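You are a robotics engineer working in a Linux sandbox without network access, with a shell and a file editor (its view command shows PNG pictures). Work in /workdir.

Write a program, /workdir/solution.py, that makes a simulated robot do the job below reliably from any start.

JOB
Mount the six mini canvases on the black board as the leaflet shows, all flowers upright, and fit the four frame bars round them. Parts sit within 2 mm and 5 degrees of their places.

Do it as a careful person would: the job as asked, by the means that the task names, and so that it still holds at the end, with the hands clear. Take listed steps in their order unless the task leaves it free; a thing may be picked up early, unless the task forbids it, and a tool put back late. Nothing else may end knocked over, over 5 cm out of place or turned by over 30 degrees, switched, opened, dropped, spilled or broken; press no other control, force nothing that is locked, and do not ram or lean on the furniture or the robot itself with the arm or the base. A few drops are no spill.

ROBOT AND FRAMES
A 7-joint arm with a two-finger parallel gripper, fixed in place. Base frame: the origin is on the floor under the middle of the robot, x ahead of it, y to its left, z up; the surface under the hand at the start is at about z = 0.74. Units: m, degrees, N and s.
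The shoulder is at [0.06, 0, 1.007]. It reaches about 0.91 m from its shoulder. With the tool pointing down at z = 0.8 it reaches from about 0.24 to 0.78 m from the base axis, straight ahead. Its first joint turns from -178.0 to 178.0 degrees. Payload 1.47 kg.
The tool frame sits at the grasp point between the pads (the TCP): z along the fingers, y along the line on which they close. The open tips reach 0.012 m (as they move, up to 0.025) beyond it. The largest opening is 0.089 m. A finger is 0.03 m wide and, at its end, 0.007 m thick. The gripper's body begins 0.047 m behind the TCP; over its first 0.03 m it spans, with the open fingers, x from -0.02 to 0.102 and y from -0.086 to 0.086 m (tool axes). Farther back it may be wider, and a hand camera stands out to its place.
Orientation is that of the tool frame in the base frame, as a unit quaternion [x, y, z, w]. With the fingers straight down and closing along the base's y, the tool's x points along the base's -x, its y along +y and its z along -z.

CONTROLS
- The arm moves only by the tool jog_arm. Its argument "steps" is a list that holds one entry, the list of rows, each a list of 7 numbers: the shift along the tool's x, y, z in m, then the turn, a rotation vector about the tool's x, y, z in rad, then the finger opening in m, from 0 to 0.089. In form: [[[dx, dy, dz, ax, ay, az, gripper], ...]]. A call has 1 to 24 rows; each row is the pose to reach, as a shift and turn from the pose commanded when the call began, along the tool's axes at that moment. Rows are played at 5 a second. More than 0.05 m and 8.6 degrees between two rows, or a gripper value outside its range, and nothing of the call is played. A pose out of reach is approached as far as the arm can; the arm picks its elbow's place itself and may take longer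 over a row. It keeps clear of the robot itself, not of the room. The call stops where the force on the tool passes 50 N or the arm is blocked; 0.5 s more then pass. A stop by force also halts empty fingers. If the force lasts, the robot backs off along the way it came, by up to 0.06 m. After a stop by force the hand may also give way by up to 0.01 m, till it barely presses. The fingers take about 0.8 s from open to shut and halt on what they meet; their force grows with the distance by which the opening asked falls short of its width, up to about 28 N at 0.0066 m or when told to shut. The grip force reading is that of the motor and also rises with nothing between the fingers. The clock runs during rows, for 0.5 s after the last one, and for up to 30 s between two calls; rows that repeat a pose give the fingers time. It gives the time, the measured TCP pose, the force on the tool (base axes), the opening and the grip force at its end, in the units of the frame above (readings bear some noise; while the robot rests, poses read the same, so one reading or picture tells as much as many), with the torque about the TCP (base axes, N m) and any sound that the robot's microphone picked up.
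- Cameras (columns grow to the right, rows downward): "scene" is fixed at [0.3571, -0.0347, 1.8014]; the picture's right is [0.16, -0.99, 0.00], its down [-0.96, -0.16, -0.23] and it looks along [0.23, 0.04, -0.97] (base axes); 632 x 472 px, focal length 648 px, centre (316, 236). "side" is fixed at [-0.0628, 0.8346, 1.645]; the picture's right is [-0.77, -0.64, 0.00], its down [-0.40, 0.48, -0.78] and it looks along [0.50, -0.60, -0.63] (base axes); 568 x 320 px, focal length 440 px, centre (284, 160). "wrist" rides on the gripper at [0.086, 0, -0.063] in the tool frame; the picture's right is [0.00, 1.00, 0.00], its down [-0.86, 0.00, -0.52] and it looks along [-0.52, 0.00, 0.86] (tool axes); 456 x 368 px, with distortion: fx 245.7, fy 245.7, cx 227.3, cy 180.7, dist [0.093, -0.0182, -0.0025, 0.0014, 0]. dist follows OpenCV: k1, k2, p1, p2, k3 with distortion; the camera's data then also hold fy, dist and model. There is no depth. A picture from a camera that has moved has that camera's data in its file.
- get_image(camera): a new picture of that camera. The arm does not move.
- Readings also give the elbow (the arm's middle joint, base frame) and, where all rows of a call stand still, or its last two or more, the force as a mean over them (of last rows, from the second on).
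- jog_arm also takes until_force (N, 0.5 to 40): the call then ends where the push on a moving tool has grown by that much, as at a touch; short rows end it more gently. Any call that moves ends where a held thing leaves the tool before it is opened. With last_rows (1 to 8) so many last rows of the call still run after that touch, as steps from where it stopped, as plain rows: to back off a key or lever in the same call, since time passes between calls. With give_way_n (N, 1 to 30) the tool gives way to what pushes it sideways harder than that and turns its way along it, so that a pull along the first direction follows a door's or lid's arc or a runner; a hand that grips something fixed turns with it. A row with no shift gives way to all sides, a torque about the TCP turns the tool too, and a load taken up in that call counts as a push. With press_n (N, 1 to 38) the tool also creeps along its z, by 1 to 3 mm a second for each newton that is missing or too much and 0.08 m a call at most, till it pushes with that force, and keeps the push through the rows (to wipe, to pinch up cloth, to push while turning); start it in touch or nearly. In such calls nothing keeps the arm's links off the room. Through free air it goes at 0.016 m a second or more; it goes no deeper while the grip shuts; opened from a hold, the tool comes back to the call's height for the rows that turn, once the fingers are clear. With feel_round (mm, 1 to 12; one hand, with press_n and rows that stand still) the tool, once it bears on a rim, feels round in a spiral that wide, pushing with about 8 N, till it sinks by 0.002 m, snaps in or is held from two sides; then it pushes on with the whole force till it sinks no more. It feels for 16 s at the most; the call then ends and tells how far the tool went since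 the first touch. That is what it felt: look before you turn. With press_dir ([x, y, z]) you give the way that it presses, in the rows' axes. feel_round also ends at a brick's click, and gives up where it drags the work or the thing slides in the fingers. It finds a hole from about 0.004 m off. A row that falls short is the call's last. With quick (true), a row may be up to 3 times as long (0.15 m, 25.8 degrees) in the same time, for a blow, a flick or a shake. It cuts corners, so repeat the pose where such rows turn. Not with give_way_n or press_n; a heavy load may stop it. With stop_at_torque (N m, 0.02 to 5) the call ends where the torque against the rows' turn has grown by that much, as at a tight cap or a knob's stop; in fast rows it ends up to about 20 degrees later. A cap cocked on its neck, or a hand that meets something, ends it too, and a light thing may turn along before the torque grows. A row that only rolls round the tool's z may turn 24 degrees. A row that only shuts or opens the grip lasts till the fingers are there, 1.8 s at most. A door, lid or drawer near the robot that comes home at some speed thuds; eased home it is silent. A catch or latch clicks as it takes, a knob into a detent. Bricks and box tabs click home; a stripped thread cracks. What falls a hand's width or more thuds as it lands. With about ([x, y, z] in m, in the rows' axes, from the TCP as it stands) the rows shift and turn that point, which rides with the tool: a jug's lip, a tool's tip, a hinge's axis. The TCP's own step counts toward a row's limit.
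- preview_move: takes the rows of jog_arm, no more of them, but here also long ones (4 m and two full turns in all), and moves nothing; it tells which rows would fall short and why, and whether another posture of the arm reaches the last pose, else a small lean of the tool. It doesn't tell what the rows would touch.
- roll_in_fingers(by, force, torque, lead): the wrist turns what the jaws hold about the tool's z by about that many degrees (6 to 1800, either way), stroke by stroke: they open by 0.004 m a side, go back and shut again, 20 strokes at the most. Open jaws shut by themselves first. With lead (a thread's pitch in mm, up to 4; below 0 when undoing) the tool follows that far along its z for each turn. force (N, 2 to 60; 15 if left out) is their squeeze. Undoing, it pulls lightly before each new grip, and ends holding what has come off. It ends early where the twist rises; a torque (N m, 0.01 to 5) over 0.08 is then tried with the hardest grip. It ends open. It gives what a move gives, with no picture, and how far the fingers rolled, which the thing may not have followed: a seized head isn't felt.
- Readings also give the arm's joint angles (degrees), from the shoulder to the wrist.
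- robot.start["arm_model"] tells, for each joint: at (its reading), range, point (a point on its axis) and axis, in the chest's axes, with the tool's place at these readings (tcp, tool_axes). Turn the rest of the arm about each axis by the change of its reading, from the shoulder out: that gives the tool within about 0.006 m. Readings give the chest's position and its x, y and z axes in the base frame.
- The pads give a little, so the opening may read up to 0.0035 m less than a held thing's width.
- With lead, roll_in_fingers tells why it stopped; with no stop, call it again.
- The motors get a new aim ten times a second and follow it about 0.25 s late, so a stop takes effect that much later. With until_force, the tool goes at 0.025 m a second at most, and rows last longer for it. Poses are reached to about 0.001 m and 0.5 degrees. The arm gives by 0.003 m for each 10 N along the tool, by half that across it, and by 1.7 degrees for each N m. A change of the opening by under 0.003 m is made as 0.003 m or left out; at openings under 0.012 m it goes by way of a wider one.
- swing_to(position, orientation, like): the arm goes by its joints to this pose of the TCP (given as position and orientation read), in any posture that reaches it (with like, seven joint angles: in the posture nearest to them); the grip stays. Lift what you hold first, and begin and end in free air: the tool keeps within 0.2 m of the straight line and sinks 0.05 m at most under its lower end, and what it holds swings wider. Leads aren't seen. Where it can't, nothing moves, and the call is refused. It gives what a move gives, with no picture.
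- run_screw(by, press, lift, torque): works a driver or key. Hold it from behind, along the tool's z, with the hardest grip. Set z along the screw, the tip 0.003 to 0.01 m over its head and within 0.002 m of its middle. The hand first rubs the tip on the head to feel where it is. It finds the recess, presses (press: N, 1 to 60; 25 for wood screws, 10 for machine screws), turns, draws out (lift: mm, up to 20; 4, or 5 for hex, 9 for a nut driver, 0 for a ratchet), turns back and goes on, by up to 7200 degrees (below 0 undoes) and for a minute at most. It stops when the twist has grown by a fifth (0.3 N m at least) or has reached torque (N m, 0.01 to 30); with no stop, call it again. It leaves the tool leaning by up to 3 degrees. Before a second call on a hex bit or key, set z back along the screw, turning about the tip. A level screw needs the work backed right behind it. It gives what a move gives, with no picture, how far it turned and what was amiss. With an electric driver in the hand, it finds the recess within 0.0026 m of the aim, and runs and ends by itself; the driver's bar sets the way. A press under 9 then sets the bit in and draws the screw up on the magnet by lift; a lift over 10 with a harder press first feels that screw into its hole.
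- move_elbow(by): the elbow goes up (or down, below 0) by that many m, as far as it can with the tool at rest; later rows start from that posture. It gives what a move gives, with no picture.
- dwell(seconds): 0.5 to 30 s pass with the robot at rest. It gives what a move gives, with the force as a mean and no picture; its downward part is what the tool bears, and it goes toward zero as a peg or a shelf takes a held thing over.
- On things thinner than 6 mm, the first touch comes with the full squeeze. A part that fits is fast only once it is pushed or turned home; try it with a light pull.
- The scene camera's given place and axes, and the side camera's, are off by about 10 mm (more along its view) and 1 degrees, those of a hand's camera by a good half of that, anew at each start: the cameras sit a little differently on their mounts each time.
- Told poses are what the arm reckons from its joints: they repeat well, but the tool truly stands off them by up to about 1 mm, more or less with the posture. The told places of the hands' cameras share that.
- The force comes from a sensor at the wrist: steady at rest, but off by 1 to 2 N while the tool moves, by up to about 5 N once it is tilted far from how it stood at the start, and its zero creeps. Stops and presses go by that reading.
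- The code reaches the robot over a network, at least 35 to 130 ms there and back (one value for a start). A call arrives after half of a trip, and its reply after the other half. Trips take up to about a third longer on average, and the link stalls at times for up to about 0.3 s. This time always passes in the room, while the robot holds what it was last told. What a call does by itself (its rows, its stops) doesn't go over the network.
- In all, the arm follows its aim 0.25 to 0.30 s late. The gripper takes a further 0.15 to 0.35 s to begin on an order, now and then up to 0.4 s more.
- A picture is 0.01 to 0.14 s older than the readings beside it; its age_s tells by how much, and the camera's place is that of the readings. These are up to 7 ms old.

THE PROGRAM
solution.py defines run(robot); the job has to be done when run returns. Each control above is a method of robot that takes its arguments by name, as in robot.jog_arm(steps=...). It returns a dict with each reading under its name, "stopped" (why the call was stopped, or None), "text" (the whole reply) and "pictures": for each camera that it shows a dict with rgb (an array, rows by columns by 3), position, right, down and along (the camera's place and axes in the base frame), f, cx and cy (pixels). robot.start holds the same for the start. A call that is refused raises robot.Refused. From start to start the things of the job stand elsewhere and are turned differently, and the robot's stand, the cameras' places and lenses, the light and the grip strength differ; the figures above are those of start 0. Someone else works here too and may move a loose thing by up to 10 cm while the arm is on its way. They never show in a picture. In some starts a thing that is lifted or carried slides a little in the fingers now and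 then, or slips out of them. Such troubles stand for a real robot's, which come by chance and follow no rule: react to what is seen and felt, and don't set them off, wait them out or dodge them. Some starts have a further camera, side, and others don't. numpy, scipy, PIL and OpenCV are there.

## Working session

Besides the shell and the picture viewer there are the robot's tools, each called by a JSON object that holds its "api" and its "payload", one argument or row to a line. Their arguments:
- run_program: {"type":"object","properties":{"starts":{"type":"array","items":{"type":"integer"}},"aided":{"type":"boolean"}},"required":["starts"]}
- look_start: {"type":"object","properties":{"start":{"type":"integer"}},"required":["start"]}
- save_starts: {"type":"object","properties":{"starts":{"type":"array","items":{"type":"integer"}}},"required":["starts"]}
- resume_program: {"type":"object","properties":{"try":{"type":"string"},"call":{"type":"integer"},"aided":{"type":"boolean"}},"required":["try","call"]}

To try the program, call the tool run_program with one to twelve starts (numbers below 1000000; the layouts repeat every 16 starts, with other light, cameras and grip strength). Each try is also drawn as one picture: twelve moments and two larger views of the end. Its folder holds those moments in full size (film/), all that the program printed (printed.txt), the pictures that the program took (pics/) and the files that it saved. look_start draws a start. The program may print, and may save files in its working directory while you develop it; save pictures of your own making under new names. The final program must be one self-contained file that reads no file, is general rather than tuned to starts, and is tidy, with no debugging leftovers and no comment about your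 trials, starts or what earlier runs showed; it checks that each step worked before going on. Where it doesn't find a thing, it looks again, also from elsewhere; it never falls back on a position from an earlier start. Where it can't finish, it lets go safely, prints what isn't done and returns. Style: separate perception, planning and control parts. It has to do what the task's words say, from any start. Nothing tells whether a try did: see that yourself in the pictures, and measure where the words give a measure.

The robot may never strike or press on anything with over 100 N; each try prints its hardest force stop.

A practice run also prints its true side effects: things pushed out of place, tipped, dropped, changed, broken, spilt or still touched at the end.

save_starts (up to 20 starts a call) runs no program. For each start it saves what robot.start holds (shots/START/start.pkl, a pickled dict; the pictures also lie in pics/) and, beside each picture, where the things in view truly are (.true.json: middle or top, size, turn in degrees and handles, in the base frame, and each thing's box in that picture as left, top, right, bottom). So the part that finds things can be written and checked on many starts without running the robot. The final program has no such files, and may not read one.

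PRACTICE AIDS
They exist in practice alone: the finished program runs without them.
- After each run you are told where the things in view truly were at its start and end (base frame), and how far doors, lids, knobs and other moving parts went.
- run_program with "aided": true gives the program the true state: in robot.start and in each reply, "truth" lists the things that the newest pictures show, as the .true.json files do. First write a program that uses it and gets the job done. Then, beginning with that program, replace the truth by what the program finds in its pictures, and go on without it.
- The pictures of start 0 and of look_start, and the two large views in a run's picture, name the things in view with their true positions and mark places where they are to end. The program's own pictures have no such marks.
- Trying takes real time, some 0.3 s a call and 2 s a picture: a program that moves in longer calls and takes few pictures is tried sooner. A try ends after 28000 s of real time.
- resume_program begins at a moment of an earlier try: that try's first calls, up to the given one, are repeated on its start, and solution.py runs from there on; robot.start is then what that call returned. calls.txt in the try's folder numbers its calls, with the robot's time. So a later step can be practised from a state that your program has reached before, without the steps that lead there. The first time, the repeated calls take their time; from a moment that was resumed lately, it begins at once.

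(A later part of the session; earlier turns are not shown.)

View /workdir/view/a.png

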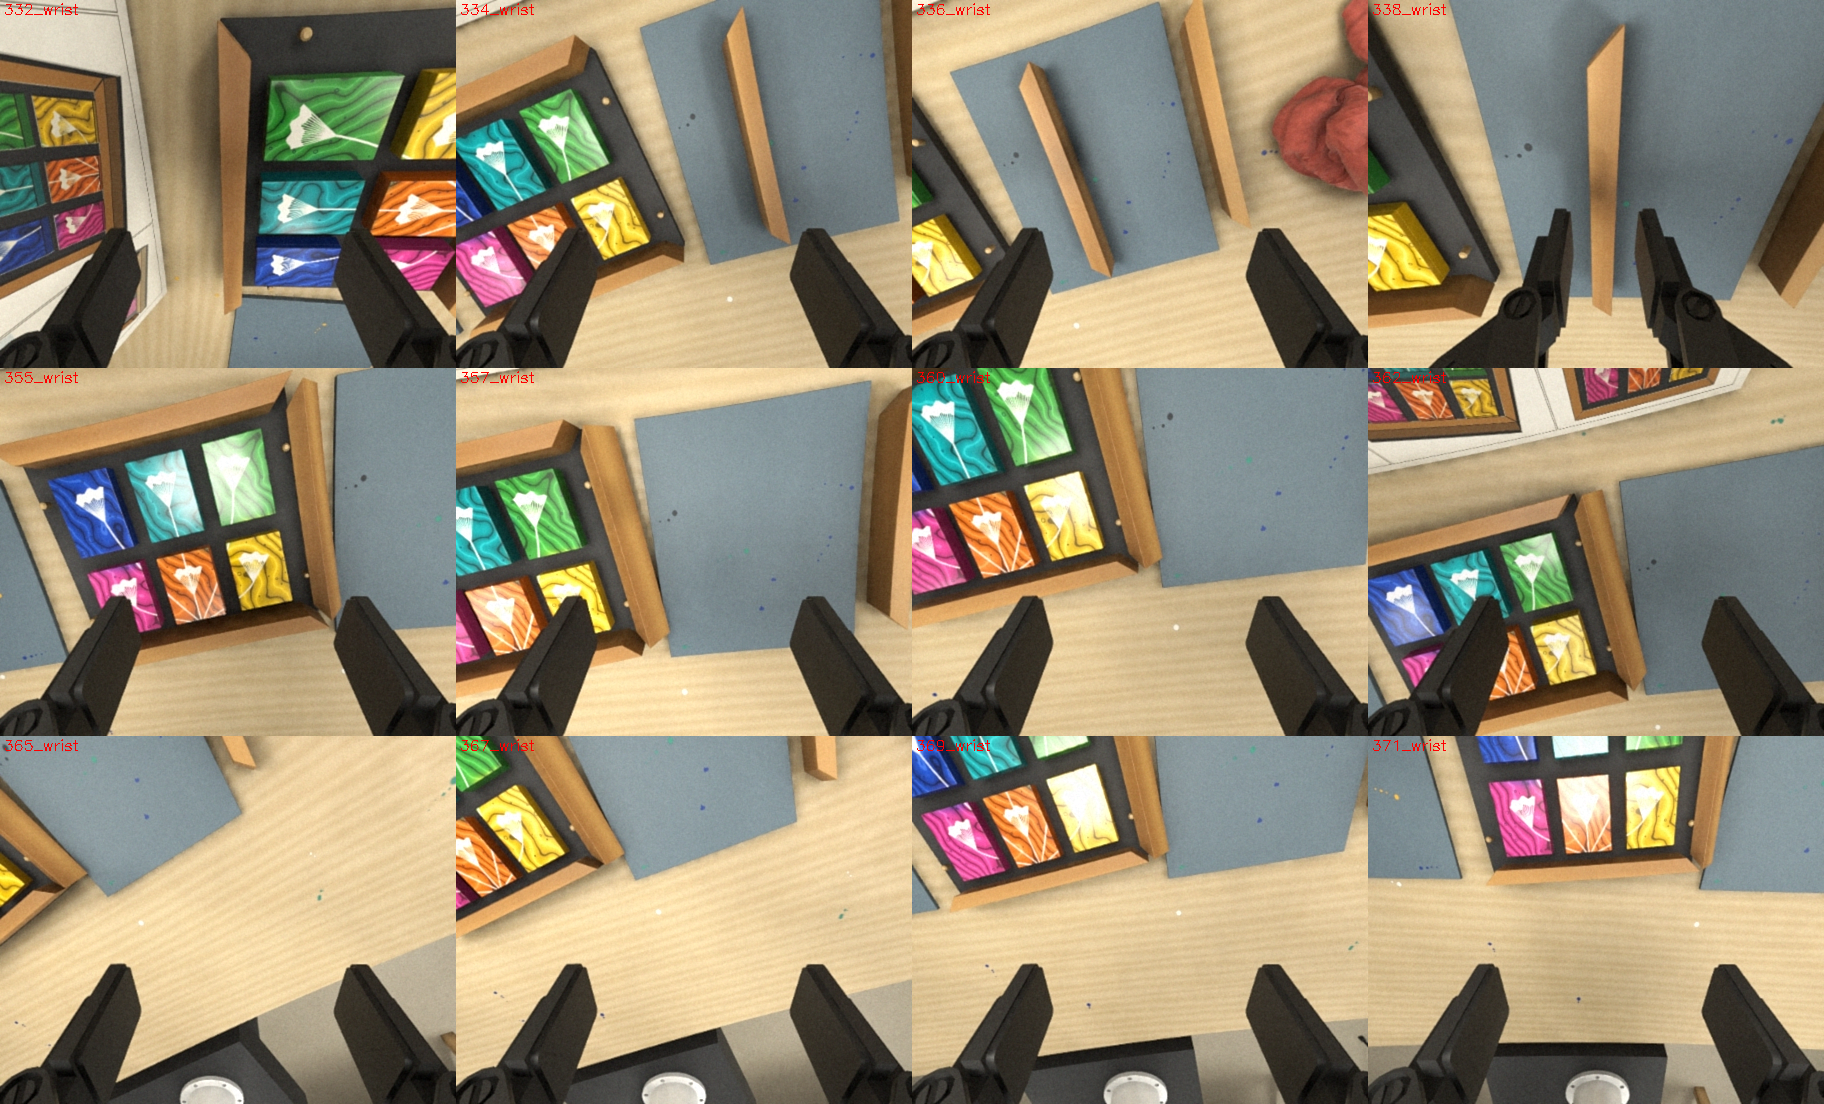

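```bash
cd /workdir; wc -l src/*.py; cat src/10_kit.py src/40_planning.py
```

```text
  355 src/10_kit.py
  279 src/20_perception.py
  349 src/30_detection.py
  132 src/35_scene.py
  321 src/40_planning.py
   89 src/50_control.py
  455 src/60_job.py
 1980 total
"""Mounts six mini canvases on a backing board and fits the four frame bars round them.

Sections: geometry, the kit and the hand, perception, planning, control, the job.
Poses are 4 x 4 matrices; lengths are in metres and angles in degrees unless named otherwise.
"""
import collections
import contextlib
import functools
import itertools

import cv2
import numpy as np
from scipy.ndimage import gaussian_filter1d
from scipy.spatial.transform import Rotation


# ======================================================================================
# Geometry
# ======================================================================================

def pose(rotation=np.eye(3), place=(0.0, 0.0, 0.0)):
    matrix = np.eye(4)
    matrix[:3, :3], matrix[:3, 3] = rotation, place
    return matrix


def shift(x=0.0, y=0.0, z=0.0):
    return pose(place=(x, y, z))


def turn(axis, degrees):
    return pose(Rotation.from_euler(axis, degrees, degrees=True).as_matrix())


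def twist(step):
    """The pose for a shift and a rotation vector in radians."""
    return pose(Rotation.from_rotvec(step[3:6]).as_matrix(), step[:3])


def untwist(matrix):
    return np.r_[matrix[:3, 3], Rotation.from_matrix(matrix[:3, :3]).as_rotvec()]


def invert(matrix):
    return pose(matrix[:3, :3].T, -matrix[:3, :3].T @ matrix[:3, 3])


def carry(matrix, points):
    return np.asarray(points) @ matrix[:3, :3].T + matrix[:3, 3]


def carry_planes(matrix, planes):
    normals = planes[..., :3] @ matrix[:3, :3].T
    return np.concatenate([normals, (planes[..., 3] + normals @ matrix[:3, 3])[..., None]], -1)


def down(yaw, pitch=0.0):
    """The tool with its fingers down and its x axis heading along yaw; pitch leans the fingers that way."""
    return turn('z', yaw) @ turn('x', 180) @ turn('y', pitch)


def level(matrix):
    return shift(*matrix[:3, 3]) @ turn('z', heading(matrix))


def wrap(degrees):
    return (degrees + 180.0) % 360.0 - 180.0


def bearing(vector):
    return np.degrees(np.arctan2(vector[1], vector[0]))


def heading(matrix):
    return bearing(matrix[:3, 0])


def lean(matrix):
    """The angle between a pose's z axis and straight up."""
    return np.degrees(np.arccos(np.clip(matrix[2, 2], -1.0, 1.0)))


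def apart(first, second):
    """The distance and the angle between two poses."""
    step = untwist(invert(first) @ second)
    return np.linalg.norm(step[:3]), np.degrees(np.linalg.norm(step[3:]))


def is_near(first, second, distance, angle):
    return np.all(np.array(apart(first, second)) < (distance, angle))


def between(start, end, pace, turn_pace):
    """Evenly spaced poses on the straight way from start to end, the end included."""
    distance, angle = apart(start, end)
    count = int(max(distance / pace, angle / turn_pace)) + 1
    step = untwist(invert(start) @ end)
    return [start @ twist(step * (k + 1) / count) for k in range(count)]


def ramp(value, low, high):
    return np.clip((value - low) / (high - low), 0.0, 1.0)


def spread(x, y, z, roll, pitch, yaw):
    """Standard deviations of a pose, given in millimetres and degrees."""
    return np.r_[np.array([x, y, z]) / 1000.0, np.radians([roll, pitch, yaw])]


def lattice(xs, ys, zs):
    return np.array(list(itertools.product(xs, ys, zs)), float)


def rectangle(length, width, x=0.0, y=0.0):
    return np.array([[-1, -1], [1, -1], [1, 1], [-1, 1]]) * [length / 2, width / 2] + [x, y]


def octagon(width, x, y):
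    angles = np.arange(8) * np.pi / 4
    return np.c_[np.cos(angles), np.sin(angles)] * width / 2 / np.cos(np.pi / 8) + [x, y]


class Prism:
    """A convex solid: an anticlockwise outline drawn out along z, then put in its place."""

    MOST_FACES = 10

    def __init__(self, outline, bottom, top, place=np.eye(4)):
        outline = np.asarray(outline, float)
        n = len(outline)
        sides = np.roll(outline, -1, 0) - outline
        normals = np.c_[sides[:, 1], -sides[:, 0], np.zeros(n)] / np.linalg.norm(sides, axis=1)[:, None]
        planes = np.vstack([np.c_[normals, (normals[:, :2] * outline).sum(1)], [0, 0, 1, top], [0, 0, -1, -bottom]])
        self.planes = carry_planes(place, planes[np.minimum(np.arange(self.MOST_FACES), n + 1)])
        self.corners = carry(place, np.vstack([np.c_[outline, np.full(n, z)] for z in (top, bottom)]))
        self.edges = [edge for i, j in zip(range(n), np.roll(range(n), -1))
                      for edge in ((i, j, i, n), (j + n, i + n, i, n + 1), (j, j + n, i, j))]

    def outline_points(self, pitch):
        runs = []
        for a, b, _, _ in self.edges:
            count = int(np.linalg.norm(self.corners[b] - self.corners[a]) / pitch) + 2
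            runs.append(np.linspace(self.corners[a], self.corners[b], count))
        return np.vstack(runs)


def distance_outside(points, planes):
    """For each point, a lower bound of its distance from the nearest solid; below 0 inside one."""
    if not len(planes):
        return np.ones(len(points))
    heights = points @ planes[..., :3].reshape(-1, 3).T - planes[..., 3].ravel()
    return heights.reshape(len(points), *planes.shape[:2]).max(2).min(1)


def shadowed(points, planes, margin):
    """Which points a solid, grown by the margin, hides from an eye at the origin."""
    slope = np.einsum('nk,sfk->nsf', points, planes[..., :3])
    slope[slope == 0] = 1e-12
    crossing = (planes[..., 3] + margin) / slope
    enter = np.where(slope < 0, crossing, -np.inf).max(2)
    leave = np.where(slope > 0, crossing, np.inf).min(2)
    return ((enter < leave) & (enter < 1) & (leave > 0)).any(1)


class Shape:
    """Solids, with their edges cut into short pieces that can be looked for in a picture."""

    PIECE = 0.008
    SAMPLES = 5
    LISTS = ('points', 'faces', 'spans', 'weights', 'paints', 'planes', 'wire')

    def __init__(self, **lists):
        self.__dict__.update(lists)

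    @classmethod
    def of(cls, prism, paint, rim=1.0, crease=1.0, trim=0.0015):
        """Rim and crease weigh an edge when it is part of the outline, and when it lies inside it."""
        points, faces, spans = [], [], []
        for a, b, *pair in prism.edges:
            start, end = prism.corners[a], prism.corners[b]
            length = np.linalg.norm(end - start)
            direction = (end - start) / length
            cut = min(trim, 0.3 * length)
            count = max(1, round((length - 2 * cut) / cls.PIECE))
            steps = np.linspace(cut, length - cut, count * cls.SAMPLES).reshape(count, cls.SAMPLES, 1)
            points.append(start + steps * direction)
            faces += [prism.planes[pair]] * count
            on_face = [np.abs(prism.corners @ face[:3] - face[3]) < 1e-6 for face in prism.planes[pair]]
            across = np.linalg.norm(np.cross(prism.corners - start, direction), axis=1)
            spans += [[across[chosen].max() for chosen in on_face]] * count
        return cls(points=np.vstack(points), faces=np.array(faces), spans=np.array(spans),
                   weights=np.tile([rim, crease], (len(faces), 1)), paints=np.tile(paint, (len(faces), 1)),
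                   planes=prism.planes[None], wire=prism.outline_points(0.008))

    @classmethod
    def join(cls, shapes):
        return cls(**{name: np.concatenate([getattr(shape, name) for shape in shapes]) for name in cls.LISTS})

    def placed(self, matrix, weight=1.0):
        return Shape(points=carry(matrix, self.points), faces=carry_planes(matrix, self.faces), spans=self.spans,
                     weights=self.weights * weight, paints=self.paints,
                     planes=carry_planes(matrix, self.planes), wire=carry(matrix, self.wire))


# ======================================================================================
# The kit and the hand
# ======================================================================================

# A paint is a hue, its tolerance, and the saturations at which a colour fails and passes as it.
# They hold once a picture is balanced so that the table top has TABLE_COLOUR.
TABLE_COLOUR = np.array([0.70, 0.62, 0.48])
PAINTS = {
    'blue': (227, 22, 0.22, 0.40), 'teal': (182, 18, 0.12, 0.30), 'green': (119, 35, 0.15, 0.35),
    'pink': (332, 22, 0.12, 0.30), 'orange': (22, 9, 0.45, 0.68), 'yellow': (45, 7, 0.38, 0.60),
    'bar': (29, 8, 0.34, 0.45), 'dowel': (36, 15, 0.15, 0.28), 'slab': (0, 1e4, 0.26, 0.16),
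    'mat': (202, 35, 0.05, 0.11), 'table': (38, 10, 0.12, 0.20),
}

TABLE_GUESS = 0.74
MAT = 0.006
SLAB = (0.237, 0.211, 0.014)
BLOCK = (0.028, 0.048, 0.0128)
DOWEL = (0.0057, 0.0083)
CANVAS = (0.0495, 0.0695, 0.0134)
CANVAS_SEAT = 0.0038
BAR_WIDTH, BAR_HEIGHT = 0.0156, 0.030
BAR_LENGTH = {'long': 0.236, 'short': 0.210}
HOLE_OFFSET = {'long': 0.080, 'short': 0.060}

# The leaflet's order, and the places on the board (origin: the middle of its top; y: up the picture).
# A canvas has its origin in its middle and y towards the blossom; a bar has y towards its outer face.
CANVAS_ROWS = (('blue', 'teal', 'green'), ('pink', 'orange', 'yellow'))
COLOURS = CANVAS_ROWS[0] + CANVAS_ROWS[1]
KINDS = COLOURS + ('long', 'short')
CELLS = {colour: (0.066 * (column - 1), 0.043 * (1 - 2 * row))
         for row, colours in enumerate(CANVAS_ROWS) for column, colour in enumerate(colours)}
SEATS = {colour: [shift(x, y, CANVAS_SEAT + CANVAS[2] / 2)] for colour, (x, y) in CELLS.items()}
SEATS['long'] = [turn('z', side) @ shift(0, 0.098, BAR_HEIGHT / 2) for side in (0, 180)]
SEATS['short'] = [turn('z', side) @ shift(0, 0.111, BAR_HEIGHT / 2) for side in (90, -90)]
DOWELS = [carry(seat, (end * HOLE_OFFSET[kind], 0, 0))[:2]
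          for kind in BAR_LENGTH for seat in SEATS[kind] for end in (-1, 1)]


def bar_prism(length):
    outer, inner, side = length / 2, length / 2 - BAR_WIDTH, BAR_WIDTH / 2
    return Prism([(-inner, -side), (inner, -side), (outer, side), (-outer, side)], -BAR_HEIGHT / 2, BAR_HEIGHT / 2)


SHAPES = {colour: Shape.of(Prism(rectangle(*CANVAS[:2]), -CANVAS[2] / 2, CANVAS[2] / 2), PAINTS[colour], crease=0.6)
          for colour in COLOURS}
SHAPES.update({kind: Shape.of(bar_prism(length), PAINTS['bar']) for kind, length in BAR_LENGTH.items()})
SLAB_SHAPE = Shape.of(Prism(rectangle(*SLAB[:2]), -SLAB[2], 0), PAINTS['slab'], crease=0.0)
BLOCK_SHAPES = [Shape.of(Prism(rectangle(*BLOCK[:2], x, y), 0, BLOCK[2]), PAINTS['dowel'], crease=0.0, trim=0.003)
                for x, y in CELLS.values()]
DOWEL_SHAPES = [Shape.of(Prism(octagon(DOWEL[0], x, y), 0, DOWEL[1]), PAINTS['dowel'], rim=2.0, crease=0.0)
                for x, y in DOWELS]
BARE_BOARD = Shape.join([SLAB_SHAPE] + BLOCK_SHAPES + DOWEL_SHAPES)

LEAFLET = (0.50, 0.193, 0.265)
LEAFLET_LEAN = 26.0
ACROSS_X = pose(np.array([[0, 0, 1], [1, 0, 0], [0, 1, 0]]))
WIDE_OPEN = 0.089
PAD_WIDTH = 0.030


def leaflet_prism(foot):
    """The leaflet, from the middle of its front foot edge (x along that edge, y towards its back)."""
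    width, depth, height = LEAFLET
    side = [(0, 0), (depth, 0), (depth, height), (height * np.tan(np.radians(LEAFLET_LEAN)), height)]
    return Prism(side, -width / 2, width / 2, foot @ ACROSS_X)


def tip_reach(opening):
    """How far the finger tips stand beyond the TCP."""
    return np.interp(opening, [0.0, 0.03, 0.04, 0.05, 0.06, 0.075, 0.089],
                     [0.025, 0.025, 0.024, 0.0228, 0.021, 0.017, 0.012])


def heel_drop(pitch):
    """How much lower than its middle a finger tip's corner stands when the hand is pitched."""
    return PAD_WIDTH / 2 * abs(np.sin(np.radians(pitch)))


def finger_prisms(opening):
    """Tip, finger and linkage of either side, in the tool frame."""
    inner, tip = opening / 2, tip_reach(opening)
    knee = 0.064 + 0.25 * opening
    sides = [(rectangle(0.007, 0.008, inner + 0.0035, tip - 0.004), 0.015),
             (rectangle(0.0132, 0.037, inner + 0.0066, tip - 0.0263), 0.015),
             ([(0.01, -0.08), (knee, -0.08), (knee, -0.045), (inner + 0.013, tip - 0.04), (inner, tip - 0.04)], 0.017)]
    return [Prism(side, -half, half, turn('z', angle) @ ACROSS_X) for side, half in sides for angle in (0, 180)]


HAND_BODY = [Prism(rectangle(0.076, 0.104), -0.20, -0.047), Prism(rectangle(0.05, 0.07, -0.035), -0.125, -0.075),
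             Prism(rectangle(0.08, 0.036, 0.068), -0.11, -0.045), Prism(octagon(0.14, 0, 0), -0.32, -0.16)]


@functools.lru_cache
def hand_solids(millimetres):
    """Points on the hand and its faces in the tool frame, at an opening."""
    fingers = finger_prisms(millimetres / 1000)
    points = [prism.outline_points(0.006) for prism in fingers] + [prism.outline_points(0.02) for prism in HAND_BODY]
    return np.vstack(points), np.array([prism.planes for prism in fingers + HAND_BODY])


def is_bar(kind):
    return kind in BAR_LENGTH


def part_name(kind):
    return f'{kind} frame bar' if is_bar(kind) else f'{kind} canvas'


class Part:
    """A canvas or a bar: where it was last seen and, once it is fitted, its seat on the board."""

    def __init__(self, kind, place, support=1.0):
        self.kind, self.pose, self.support = kind, place, support
        self.shape = SHAPES[kind]
        self.seat = None

    @property
    def planes(self):
        return carry_planes(self.pose, self.shape.planes)

    @property
    def wire(self):
        return carry(self.pose, self.shape.wire)

    @property
    def is_upright(self):
        return lean(self.pose) < 45

    def rest(self):
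        """The quarter turn that brings the part's uppermost face to z, and its size in those axes."""
        turns = [turn('x', angle) for angle in (0, 90, 180, -90)]
        turns += [turn('z', 90) @ turn('x', angle) for angle in (90, -90)]
        best = min(turns, key=lambda option: lean(self.pose @ option))
        return best, np.abs(np.ptp(self.shape.wire, axis=0) @ best[:3, :3])

    def raised(self, height):
        """A shift away from the face on which the part rests."""
        return shift(*(self.pose @ self.rest()[0])[:3, 2] * height)

    def distance(self, other):
        return self.distance_from((other.planes, other.wire))

    def distance_from(self, things):
        solids, wire = things
        return min(distance_outside(self.wire, solids).min(), distance_outside(wire, self.planes).min())

    def overlaps(self, other):
        return distance_outside(carry(self.pose, self.shape.wire * [0.9, 0.5, 0.5]), other.planes).min() < -0.001


# ======================================================================================
# Planning
# ======================================================================================

WRIST_LENGTH, WRIST_OFFSET, ARM_LENGTH = 0.247, 0.076, 0.649
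MOST_WINDING = 172.0
CARRY_HEIGHT = 0.065
HOVER = 0.045
LET_GO = 0.0018
PITCHES = (0, 8, -8, 16, -16, 24, -24, 32)

Grasp = collections.namedtuple('Grasp', 'hold width opening cost')  # hold: the tool's pose in the part's frame
Load = collections.namedtuple('Load', 'shape in_tool')
< truncated lines 378-434 >
..._, width, height) = part.rest()
    rolls, lower = ((108, 180), -1) if width > 0.05 else ((70 if width > height else 42, 90), 1)
    return [turn('x', sense * roll) @ shift(0, sense * width / 2, lower * height / 2) @ invert(rest) for roll in rolls]


class Planner:
    """Chooses views, grasps and routes that are in reach and clear of what the scene holds."""

    def __init__(self, shoulder, scene):
        self.shoulder, self.scene = np.array(shoulder), scene
        self.variety, self.dice = 0.0, np.random.default_rng(0)

    def whim(self):
        """A random cost, so that a step that has failed is next tried in another way."""
        return self.variety * self.dice.random()

    def reach_left(self, tool):
        wrist = tool[:3, 3] - WRIST_LENGTH * tool[:3, 2] - self.shoulder
        along = wrist @ tool[:3, 2]
        across = np.linalg.norm(wrist - along * tool[:3, 2])
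        folded = min(np.linalg.norm(wrist[:2]) - 0.19, np.linalg.norm(wrist) - 0.235)
        return min(ARM_LENGTH - np.hypot(along, across - WRIST_OFFSET), folded)

    def effort(self, tool):
        """How awkward a working pose is for the arm; infinite where it can't be had."""
        left = min(self.reach_left(tool), self.reach_left(shift(z=HOVER) @ tool))
        if left < 0.004 or abs(winding(tool)) > MOST_WINDING:
            return np.inf
        return 3 * ramp(left, 0.03, 0.0) + ramp(np.linalg.norm(tool[:2, 3]), 0.42, 0.34) + (winding(tool) / 130) ** 4

    def clearance(self, tool, opening, things):
        """The hand's distance from the table, the leaflet and the things, given as planes and points."""
        points, planes = hand_solids(round(opening * 1000))
        points = carry(tool, points)
        solids, wire = things
        near = wire[np.linalg.norm(wire - tool[:3, 3], axis=1) < 0.07]
        low = points[points[:, 2] < wire[:, 2].max(initial=0.0) + 0.02]
        return min(points[:, 2].min() - self.scene.table + 0.003, self.leaflet_distance(points) - 0.008,
                   distance_outside(low, solids).min(initial=1.0),
                   distance_outside(near, carry_planes(tool, planes)).min(initial=1.0))

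    def leaflet_distance(self, points):
        if self.scene.leaflet is None:
            return 1.0
        return distance_outside(points, leaflet_prism(self.scene.leaflet).planes[None]).min()

    def is_open_air(self, tool, opening, load=None):
        return self.reach_left(tool) > 0.002 and self.leaflet_distance(body_points(tool, opening, load)) > 0.008

    def view(self, target, distance, mount, aside=(0, 0, 0), yaw=0.0, pitch=None):
        """A tool pose from which the camera, moved aside by so much, looks at the target; or None."""
        radius = np.linalg.norm(target[:2])
        pitch = np.interp(radius, (0.35, 0.6, 0.85), (-4, 14, 32)) if pitch is None else pitch
        for more, farther in itertools.product((0, 8, -8, 16, -16, -24), (0, 0.04)):
            turned = down(bearing(target) + yaw, pitch + more)
            sight = np.array([0.0, -0.08, 1.0]) * (distance + farther)
            tool = shift(*(target + aside - carry(turned @ mount, sight))) @ turned
            if self.reach_left(tool) > 0.015 and self.is_open_air(tool, WIDE_OPEN):
                return tool
        return None

    def with_opening(self, grasp, part, things):
        """The grasp with the widest opening that lets the fingers down round the part; or None."""
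        tool = part.pose @ grasp.hold
        if self.clearance(tool, grasp.width + 0.004, things) <= 0.001:
            return None
        for play, cost in ((0.008, 0), (0.005, 1), (0.003, 4), (0.002, 8)):
            opening = min(grasp.width + 2 * play, WIDE_OPEN)
            gap = min(self.clearance(part.raised(lift) @ tool, width, things)
                      for lift, width in ((0, opening), (0, grasp.width), (0.012, opening), (HOVER, opening)))
            if gap > min(play / 2, 0.0025):
                return grasp._replace(opening=opening, cost=grasp.cost + cost)
        return None

    def transfer(self, part, goals, grasps=None):
        """The best grasp for taking a part to one of the goals, and that goal's index; or two Nones."""
        things = self.scene.things(part)
        vacant = [index for index, goal in enumerate(goals) if self.is_vacant(part, goal)]
        options = [(grasp.cost + self.effort(part.pose @ grasp.hold) + self.whim(), grasp)
                   for grasp in grasps or grasp_options(part)]
        best = (np.inf, None, None)
        for cost, grasp in sorted(options, key=lambda option: option[0]):
            opened = cost < best[0] and vacant and self.with_opening(grasp, part, things)
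            if opened:
                cost += opened.cost - grasp.cost
                for total, index in sorted((cost + self.effort(goals[index] @ grasp.hold) + self.whim(), index)
                                           for index in vacant):
                    if total < best[0] and self.can_release(goals[index] @ grasp.hold, grasp.width, things):
                        best = (total, opened, index)
        return best[1:]

    def urgency(self, part):
        """Sorts first what lies on top of other things, then what stands upright, then what is near."""
        underside = part.wire[:, 2].mean() - part.rest()[1][2] / 2
        return underside < self.scene.table + 0.012, not part.is_upright, np.linalg.norm(part.pose[:2, 3])

    def in_the_way(self, part, place, margin=0.002):
        """The loose parts that keep a part from being lowered to a place."""
        ghosts = [Part(part.kind, shift(z=lift) @ place) for lift in (0, 0.012, 0.024, 0.036)]
        return [other for other in self.scene.loose() if other is not part
                and any(ghost.distance(other) < margin for ghost in ghosts)]

    def is_vacant(self, part, place):
        return not self.in_the_way(part, place)

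    def is_within_reach(self, kind, place):
        """Whether a part that stands upright can be set down at a place, by reach and by the leaflet."""
        return any(self.effort(place @ grasp.hold) + grasp.cost < 8
                   and self.is_open_air(place @ grasp.hold, grasp.width) for grasp in grasp_options(Part(kind, place)))

    def board_pull(self):
        """The shortest slide of the board towards the robot that brings its free seats within reach."""
        scene = self.scene
        for distance, aside in itertools.product((0.015, 0.03, 0.045, 0.07), (0, -25, 25)):
            slide = shift(*carry(turn('z', bearing(scene.board[:3, 3]) + aside), (-distance, 0, 0)))
            board = shift(z=0.004) @ slide @ scene.board
            beyond = invert(shift(*slide[:3, 3] * 0.008 / distance)) @ slide @ scene.board
            places = [(kind, beyond @ seat) for kind in KINDS for seat in scene.free_seats(kind)]
            if (distance_outside(carry(board, SLAB_SHAPE.wire), scene.loose_solids()).min() > 0.003
                    and all(self.is_within_reach(*place) for place in places)):
                return slide
        return None

    def topple(self, part, pivots):
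        """How to tip a part over at one of the pivots: the grasp, its pose past the balance, and the one it falls to.

        A bar is gripped on the -x side of its pivot.
        """
        options = []
        for (grasp, sense), pivot, yaw in itertools.product(tipping_grasps(part), pivots, (0, 180)):
            leaning, fallen = (pivot @ turn('z', yaw) @ place for place in rolled_over(part, sense))
            tool = leaning @ grasp.hold
            if (invert(pivot) @ tool)[0, 3] < 0.02:
                cost = self.effort(part.pose @ grasp.hold) + self.effort(tool) + self.whim()
                options.append((cost + 10 * np.linalg.norm(carry(tool, (0, 0, -0.25))[:2]), grasp, leaning, fallen))
        things = self.scene.things(part)
        for cost, grasp, leaning, fallen in sorted(options, key=lambda option: option[0]):
            if (cost < np.inf and Part(part.kind, leaning).distance_from(things) > 0.025
                    and self.can_release(leaning @ grasp.hold @ shift(z=-0.03), grasp.width, things)):
                opened = self.transfer(part, [leaning], [grasp])[0]
                if opened:
                    return opened, leaning, fallen
        return None

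    def push(self, spot, slide, things):
        """The shut hand's pose on a spot from which it can make that slide, and the slide; or None."""
        options = []
        for yaw, pitch in itertools.product((0, 90, 180, 270), PITCHES):
            tool = spot @ shift(z=heel_drop(pitch)) @ down(yaw, pitch) @ shift(z=-tip_reach(0))
            options.append((self.whim() + (pitch / 11) ** 2 + self.effort(tool) + self.effort(slide @ tool), tool))
        for cost, tool in sorted(options, key=lambda option: option[0]):
            if cost < np.inf and all(self.can_release(end, 0.0, things) for end in (tool, slide @ tool)):
                return tool, slide
        return None

    def drag(self, part):
        """A push that slides a part to where the fingers get round it; or None."""
        rest, size = part.rest()
        top, things = part.pose @ rest @ shift(z=size[2] / 2), self.scene.things(part)
        least_gap = min(part.distance_from(things), 0.001) - 0.001
        angles = self.dice.permutation(np.arange(0, 360, 45 if size[1] > size[2] else 180))
        for distance, angle in itertools.product((0.015, 0.03, 0.048), angles):
            slide = shift(*carry(turn('z', heading(top) + angle), (distance, 0, 0)))
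            way = [Part(part.kind, step @ part.pose) for step in between(np.eye(4), slide, 0.005, 1.0)]
            if (all(ghost.distance_from(things) > least_gap for ghost in way)
                    and self.leaflet_distance(way[-1].wire) > 0.005
                    and self.can_take(way[-1], grasp_options(way[-1]), things)):
                plan = self.push(top, slide, things)
                if plan:
                    return plan
        return None

    def slide_home(self, canvas, place):
        """A push that slides a canvas over its block, so that it drops on; or None."""
        over = shift(z=canvas.pose[2, 3] - place[2, 3]) @ level(place)
        return self.push(canvas.pose @ shift(z=CANVAS[2] / 2), over @ invert(level(canvas.pose)),
                         self.scene.things(canvas))

    def can_take(self, part, grasps, things):
        return any(self.effort(part.pose @ grasp.hold) < 5 and self.with_opening(grasp, part, things)
                   for grasp in grasps)

    def can_release(self, tool, width, things):
        return all(self.clearance(shift(z=lift) @ tool, width + 2 * LET_GO, things) > 0.0005
                   for lift in (0, 0.012, HOVER))

    def can_seat(self, tool, width, part):
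        return (self.reach_left(tool) > 0.001 and abs(winding(tool)) < MOST_WINDING + 3
                and self.clearance(tool, width, self.scene.things(without=part)) > -0.001)

    def free_spots(self, size, pictures, solids):
        """Clear patches of that length and width on the table or on a mat, within easy reach."""
        grid = lattice(np.linspace(-1, 1, 15), np.linspace(-1, 1, 7), [0]) * (*size[:2], 0)
        margin = np.sign(grid) * (0.02, 0.03, 0)
        spots = []
        for radius, angle, yaw in itertools.product(np.arange(0.36, 0.61, 0.04), range(-36, 37, 9), (0, 90)):
            spot = turn('z', angle) @ shift(radius, 0, self.scene.table) @ turn('z', yaw)
            room, middle = carry(spot, grid / 2 + margin), carry(spot, grid / 3 + margin / 2)
            if room[:, 0].min() > 0.26 and distance_outside(room + [0, 0, 0.012], solids).min() > 0.004:
                surfaces = (('table', 0, room), ('mat', MAT, middle))
                spots += [spot @ shift(z=height) for surface, height, points in surfaces
                          if paint_share(pictures, points, PAINTS[surface], least_seen=0.97) > 0.93]
        return spots

    def free_places(self, part, pictures):
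        """Places where a part can rest as it does now; if it has to be tipped, where it can be taken for that."""
        rest, size = part.rest()
        things = self.scene.things(part)
        places = [spot @ shift(z=size[2] / 2) @ turn('z', yaw) @ invert(rest)
                  for spot in self.free_spots(size, pictures, things[0]) for yaw in (0, 180)]
        grasps = [] if part.is_upright else [grasp for grasp, _ in tipping_grasps(part)]
        return [place for place in places if self.can_take(Part(part.kind, place), grasps, things)] or places

    def free_place(self, part, pictures, hold, otherwise):
        """The free place that is easiest to reach with the part as it is held."""
        return min(self.free_places(part, pictures), default=otherwise,
                   key=lambda place: self.effort(place @ hold) + 2 * apart(place, part.pose)[0])

    def lifted(self, tool, opening, load):
        """The pose raised, if need be, until the hand and its load pass over everything on the table."""
        lowest = body_points(tool, opening, load)[:, 2].min()
        return shift(z=max(self.scene.table + CARRY_HEIGHT - lowest, 0.0)) @ tool

    def route(self, start, last_joint, goal, opening, load=None):
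        """Waypoints up, across and down to the goal; the hand turns midway, drawn in as far as needed."""
        ends = [self.lifted(end, opening, load) for end in (start, goal)]
        places = np.array([(bearing(end[:3, 3]), np.linalg.norm(end[:2, 3]), end[2, 3]) for end in ends])
        wound = last_joint + wrap(winding(start) - last_joint), winding(goal)
        if abs(wound[1] - wound[0]) > 330 and abs(wound[0] + wrap(wound[1] - wound[0])) < 185:
            wound = wound[0], wound[0] + wrap(wound[1] - wound[0])
        tilts = [turn('z', -heading(end)) @ pose(end[:3, :3]) for end in ends]
        turning = abs(wound[1] - wound[0])
        count = int(max(apart(*ends)[0] / 0.04, turning / 7, apart(*tilts)[1] / 7)) + 1
        best = (np.inf, None)
        for radius, rise in itertools.product((1.0, 0.62, 0.54, 0.46), (0.0, 0.05)):
            way = []
            steps = count + 8 * (radius < 1 or rise > 0)
            for share in np.linspace(0, 1, steps + 1):
                azimuth, out, height = places[0] + share * (places[1] - places[0])
                midway = ramp(min(share, 1 - share), 0.0, 0.25)
                turned = ramp(share, 0.15, 0.85)
                place = turn('z', azimuth) @ shift(out - midway * max(out - radius, 0.0), 0, height + midway * rise)
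                tilt = tilts[0] @ twist(turned * untwist(invert(tilts[0]) @ tilts[1]))
                way.append(self.lifted(place @ turn('z', -np.interp(turned, (0, 1), wound)) @ tilt, opening, load))
            blocked = sum(not self.is_open_air(tool, opening, load) for tool in way)
            if blocked < best[0]:
                best = (blocked, way)
            if not blocked:
                break
        return best[1] + [goal]
```

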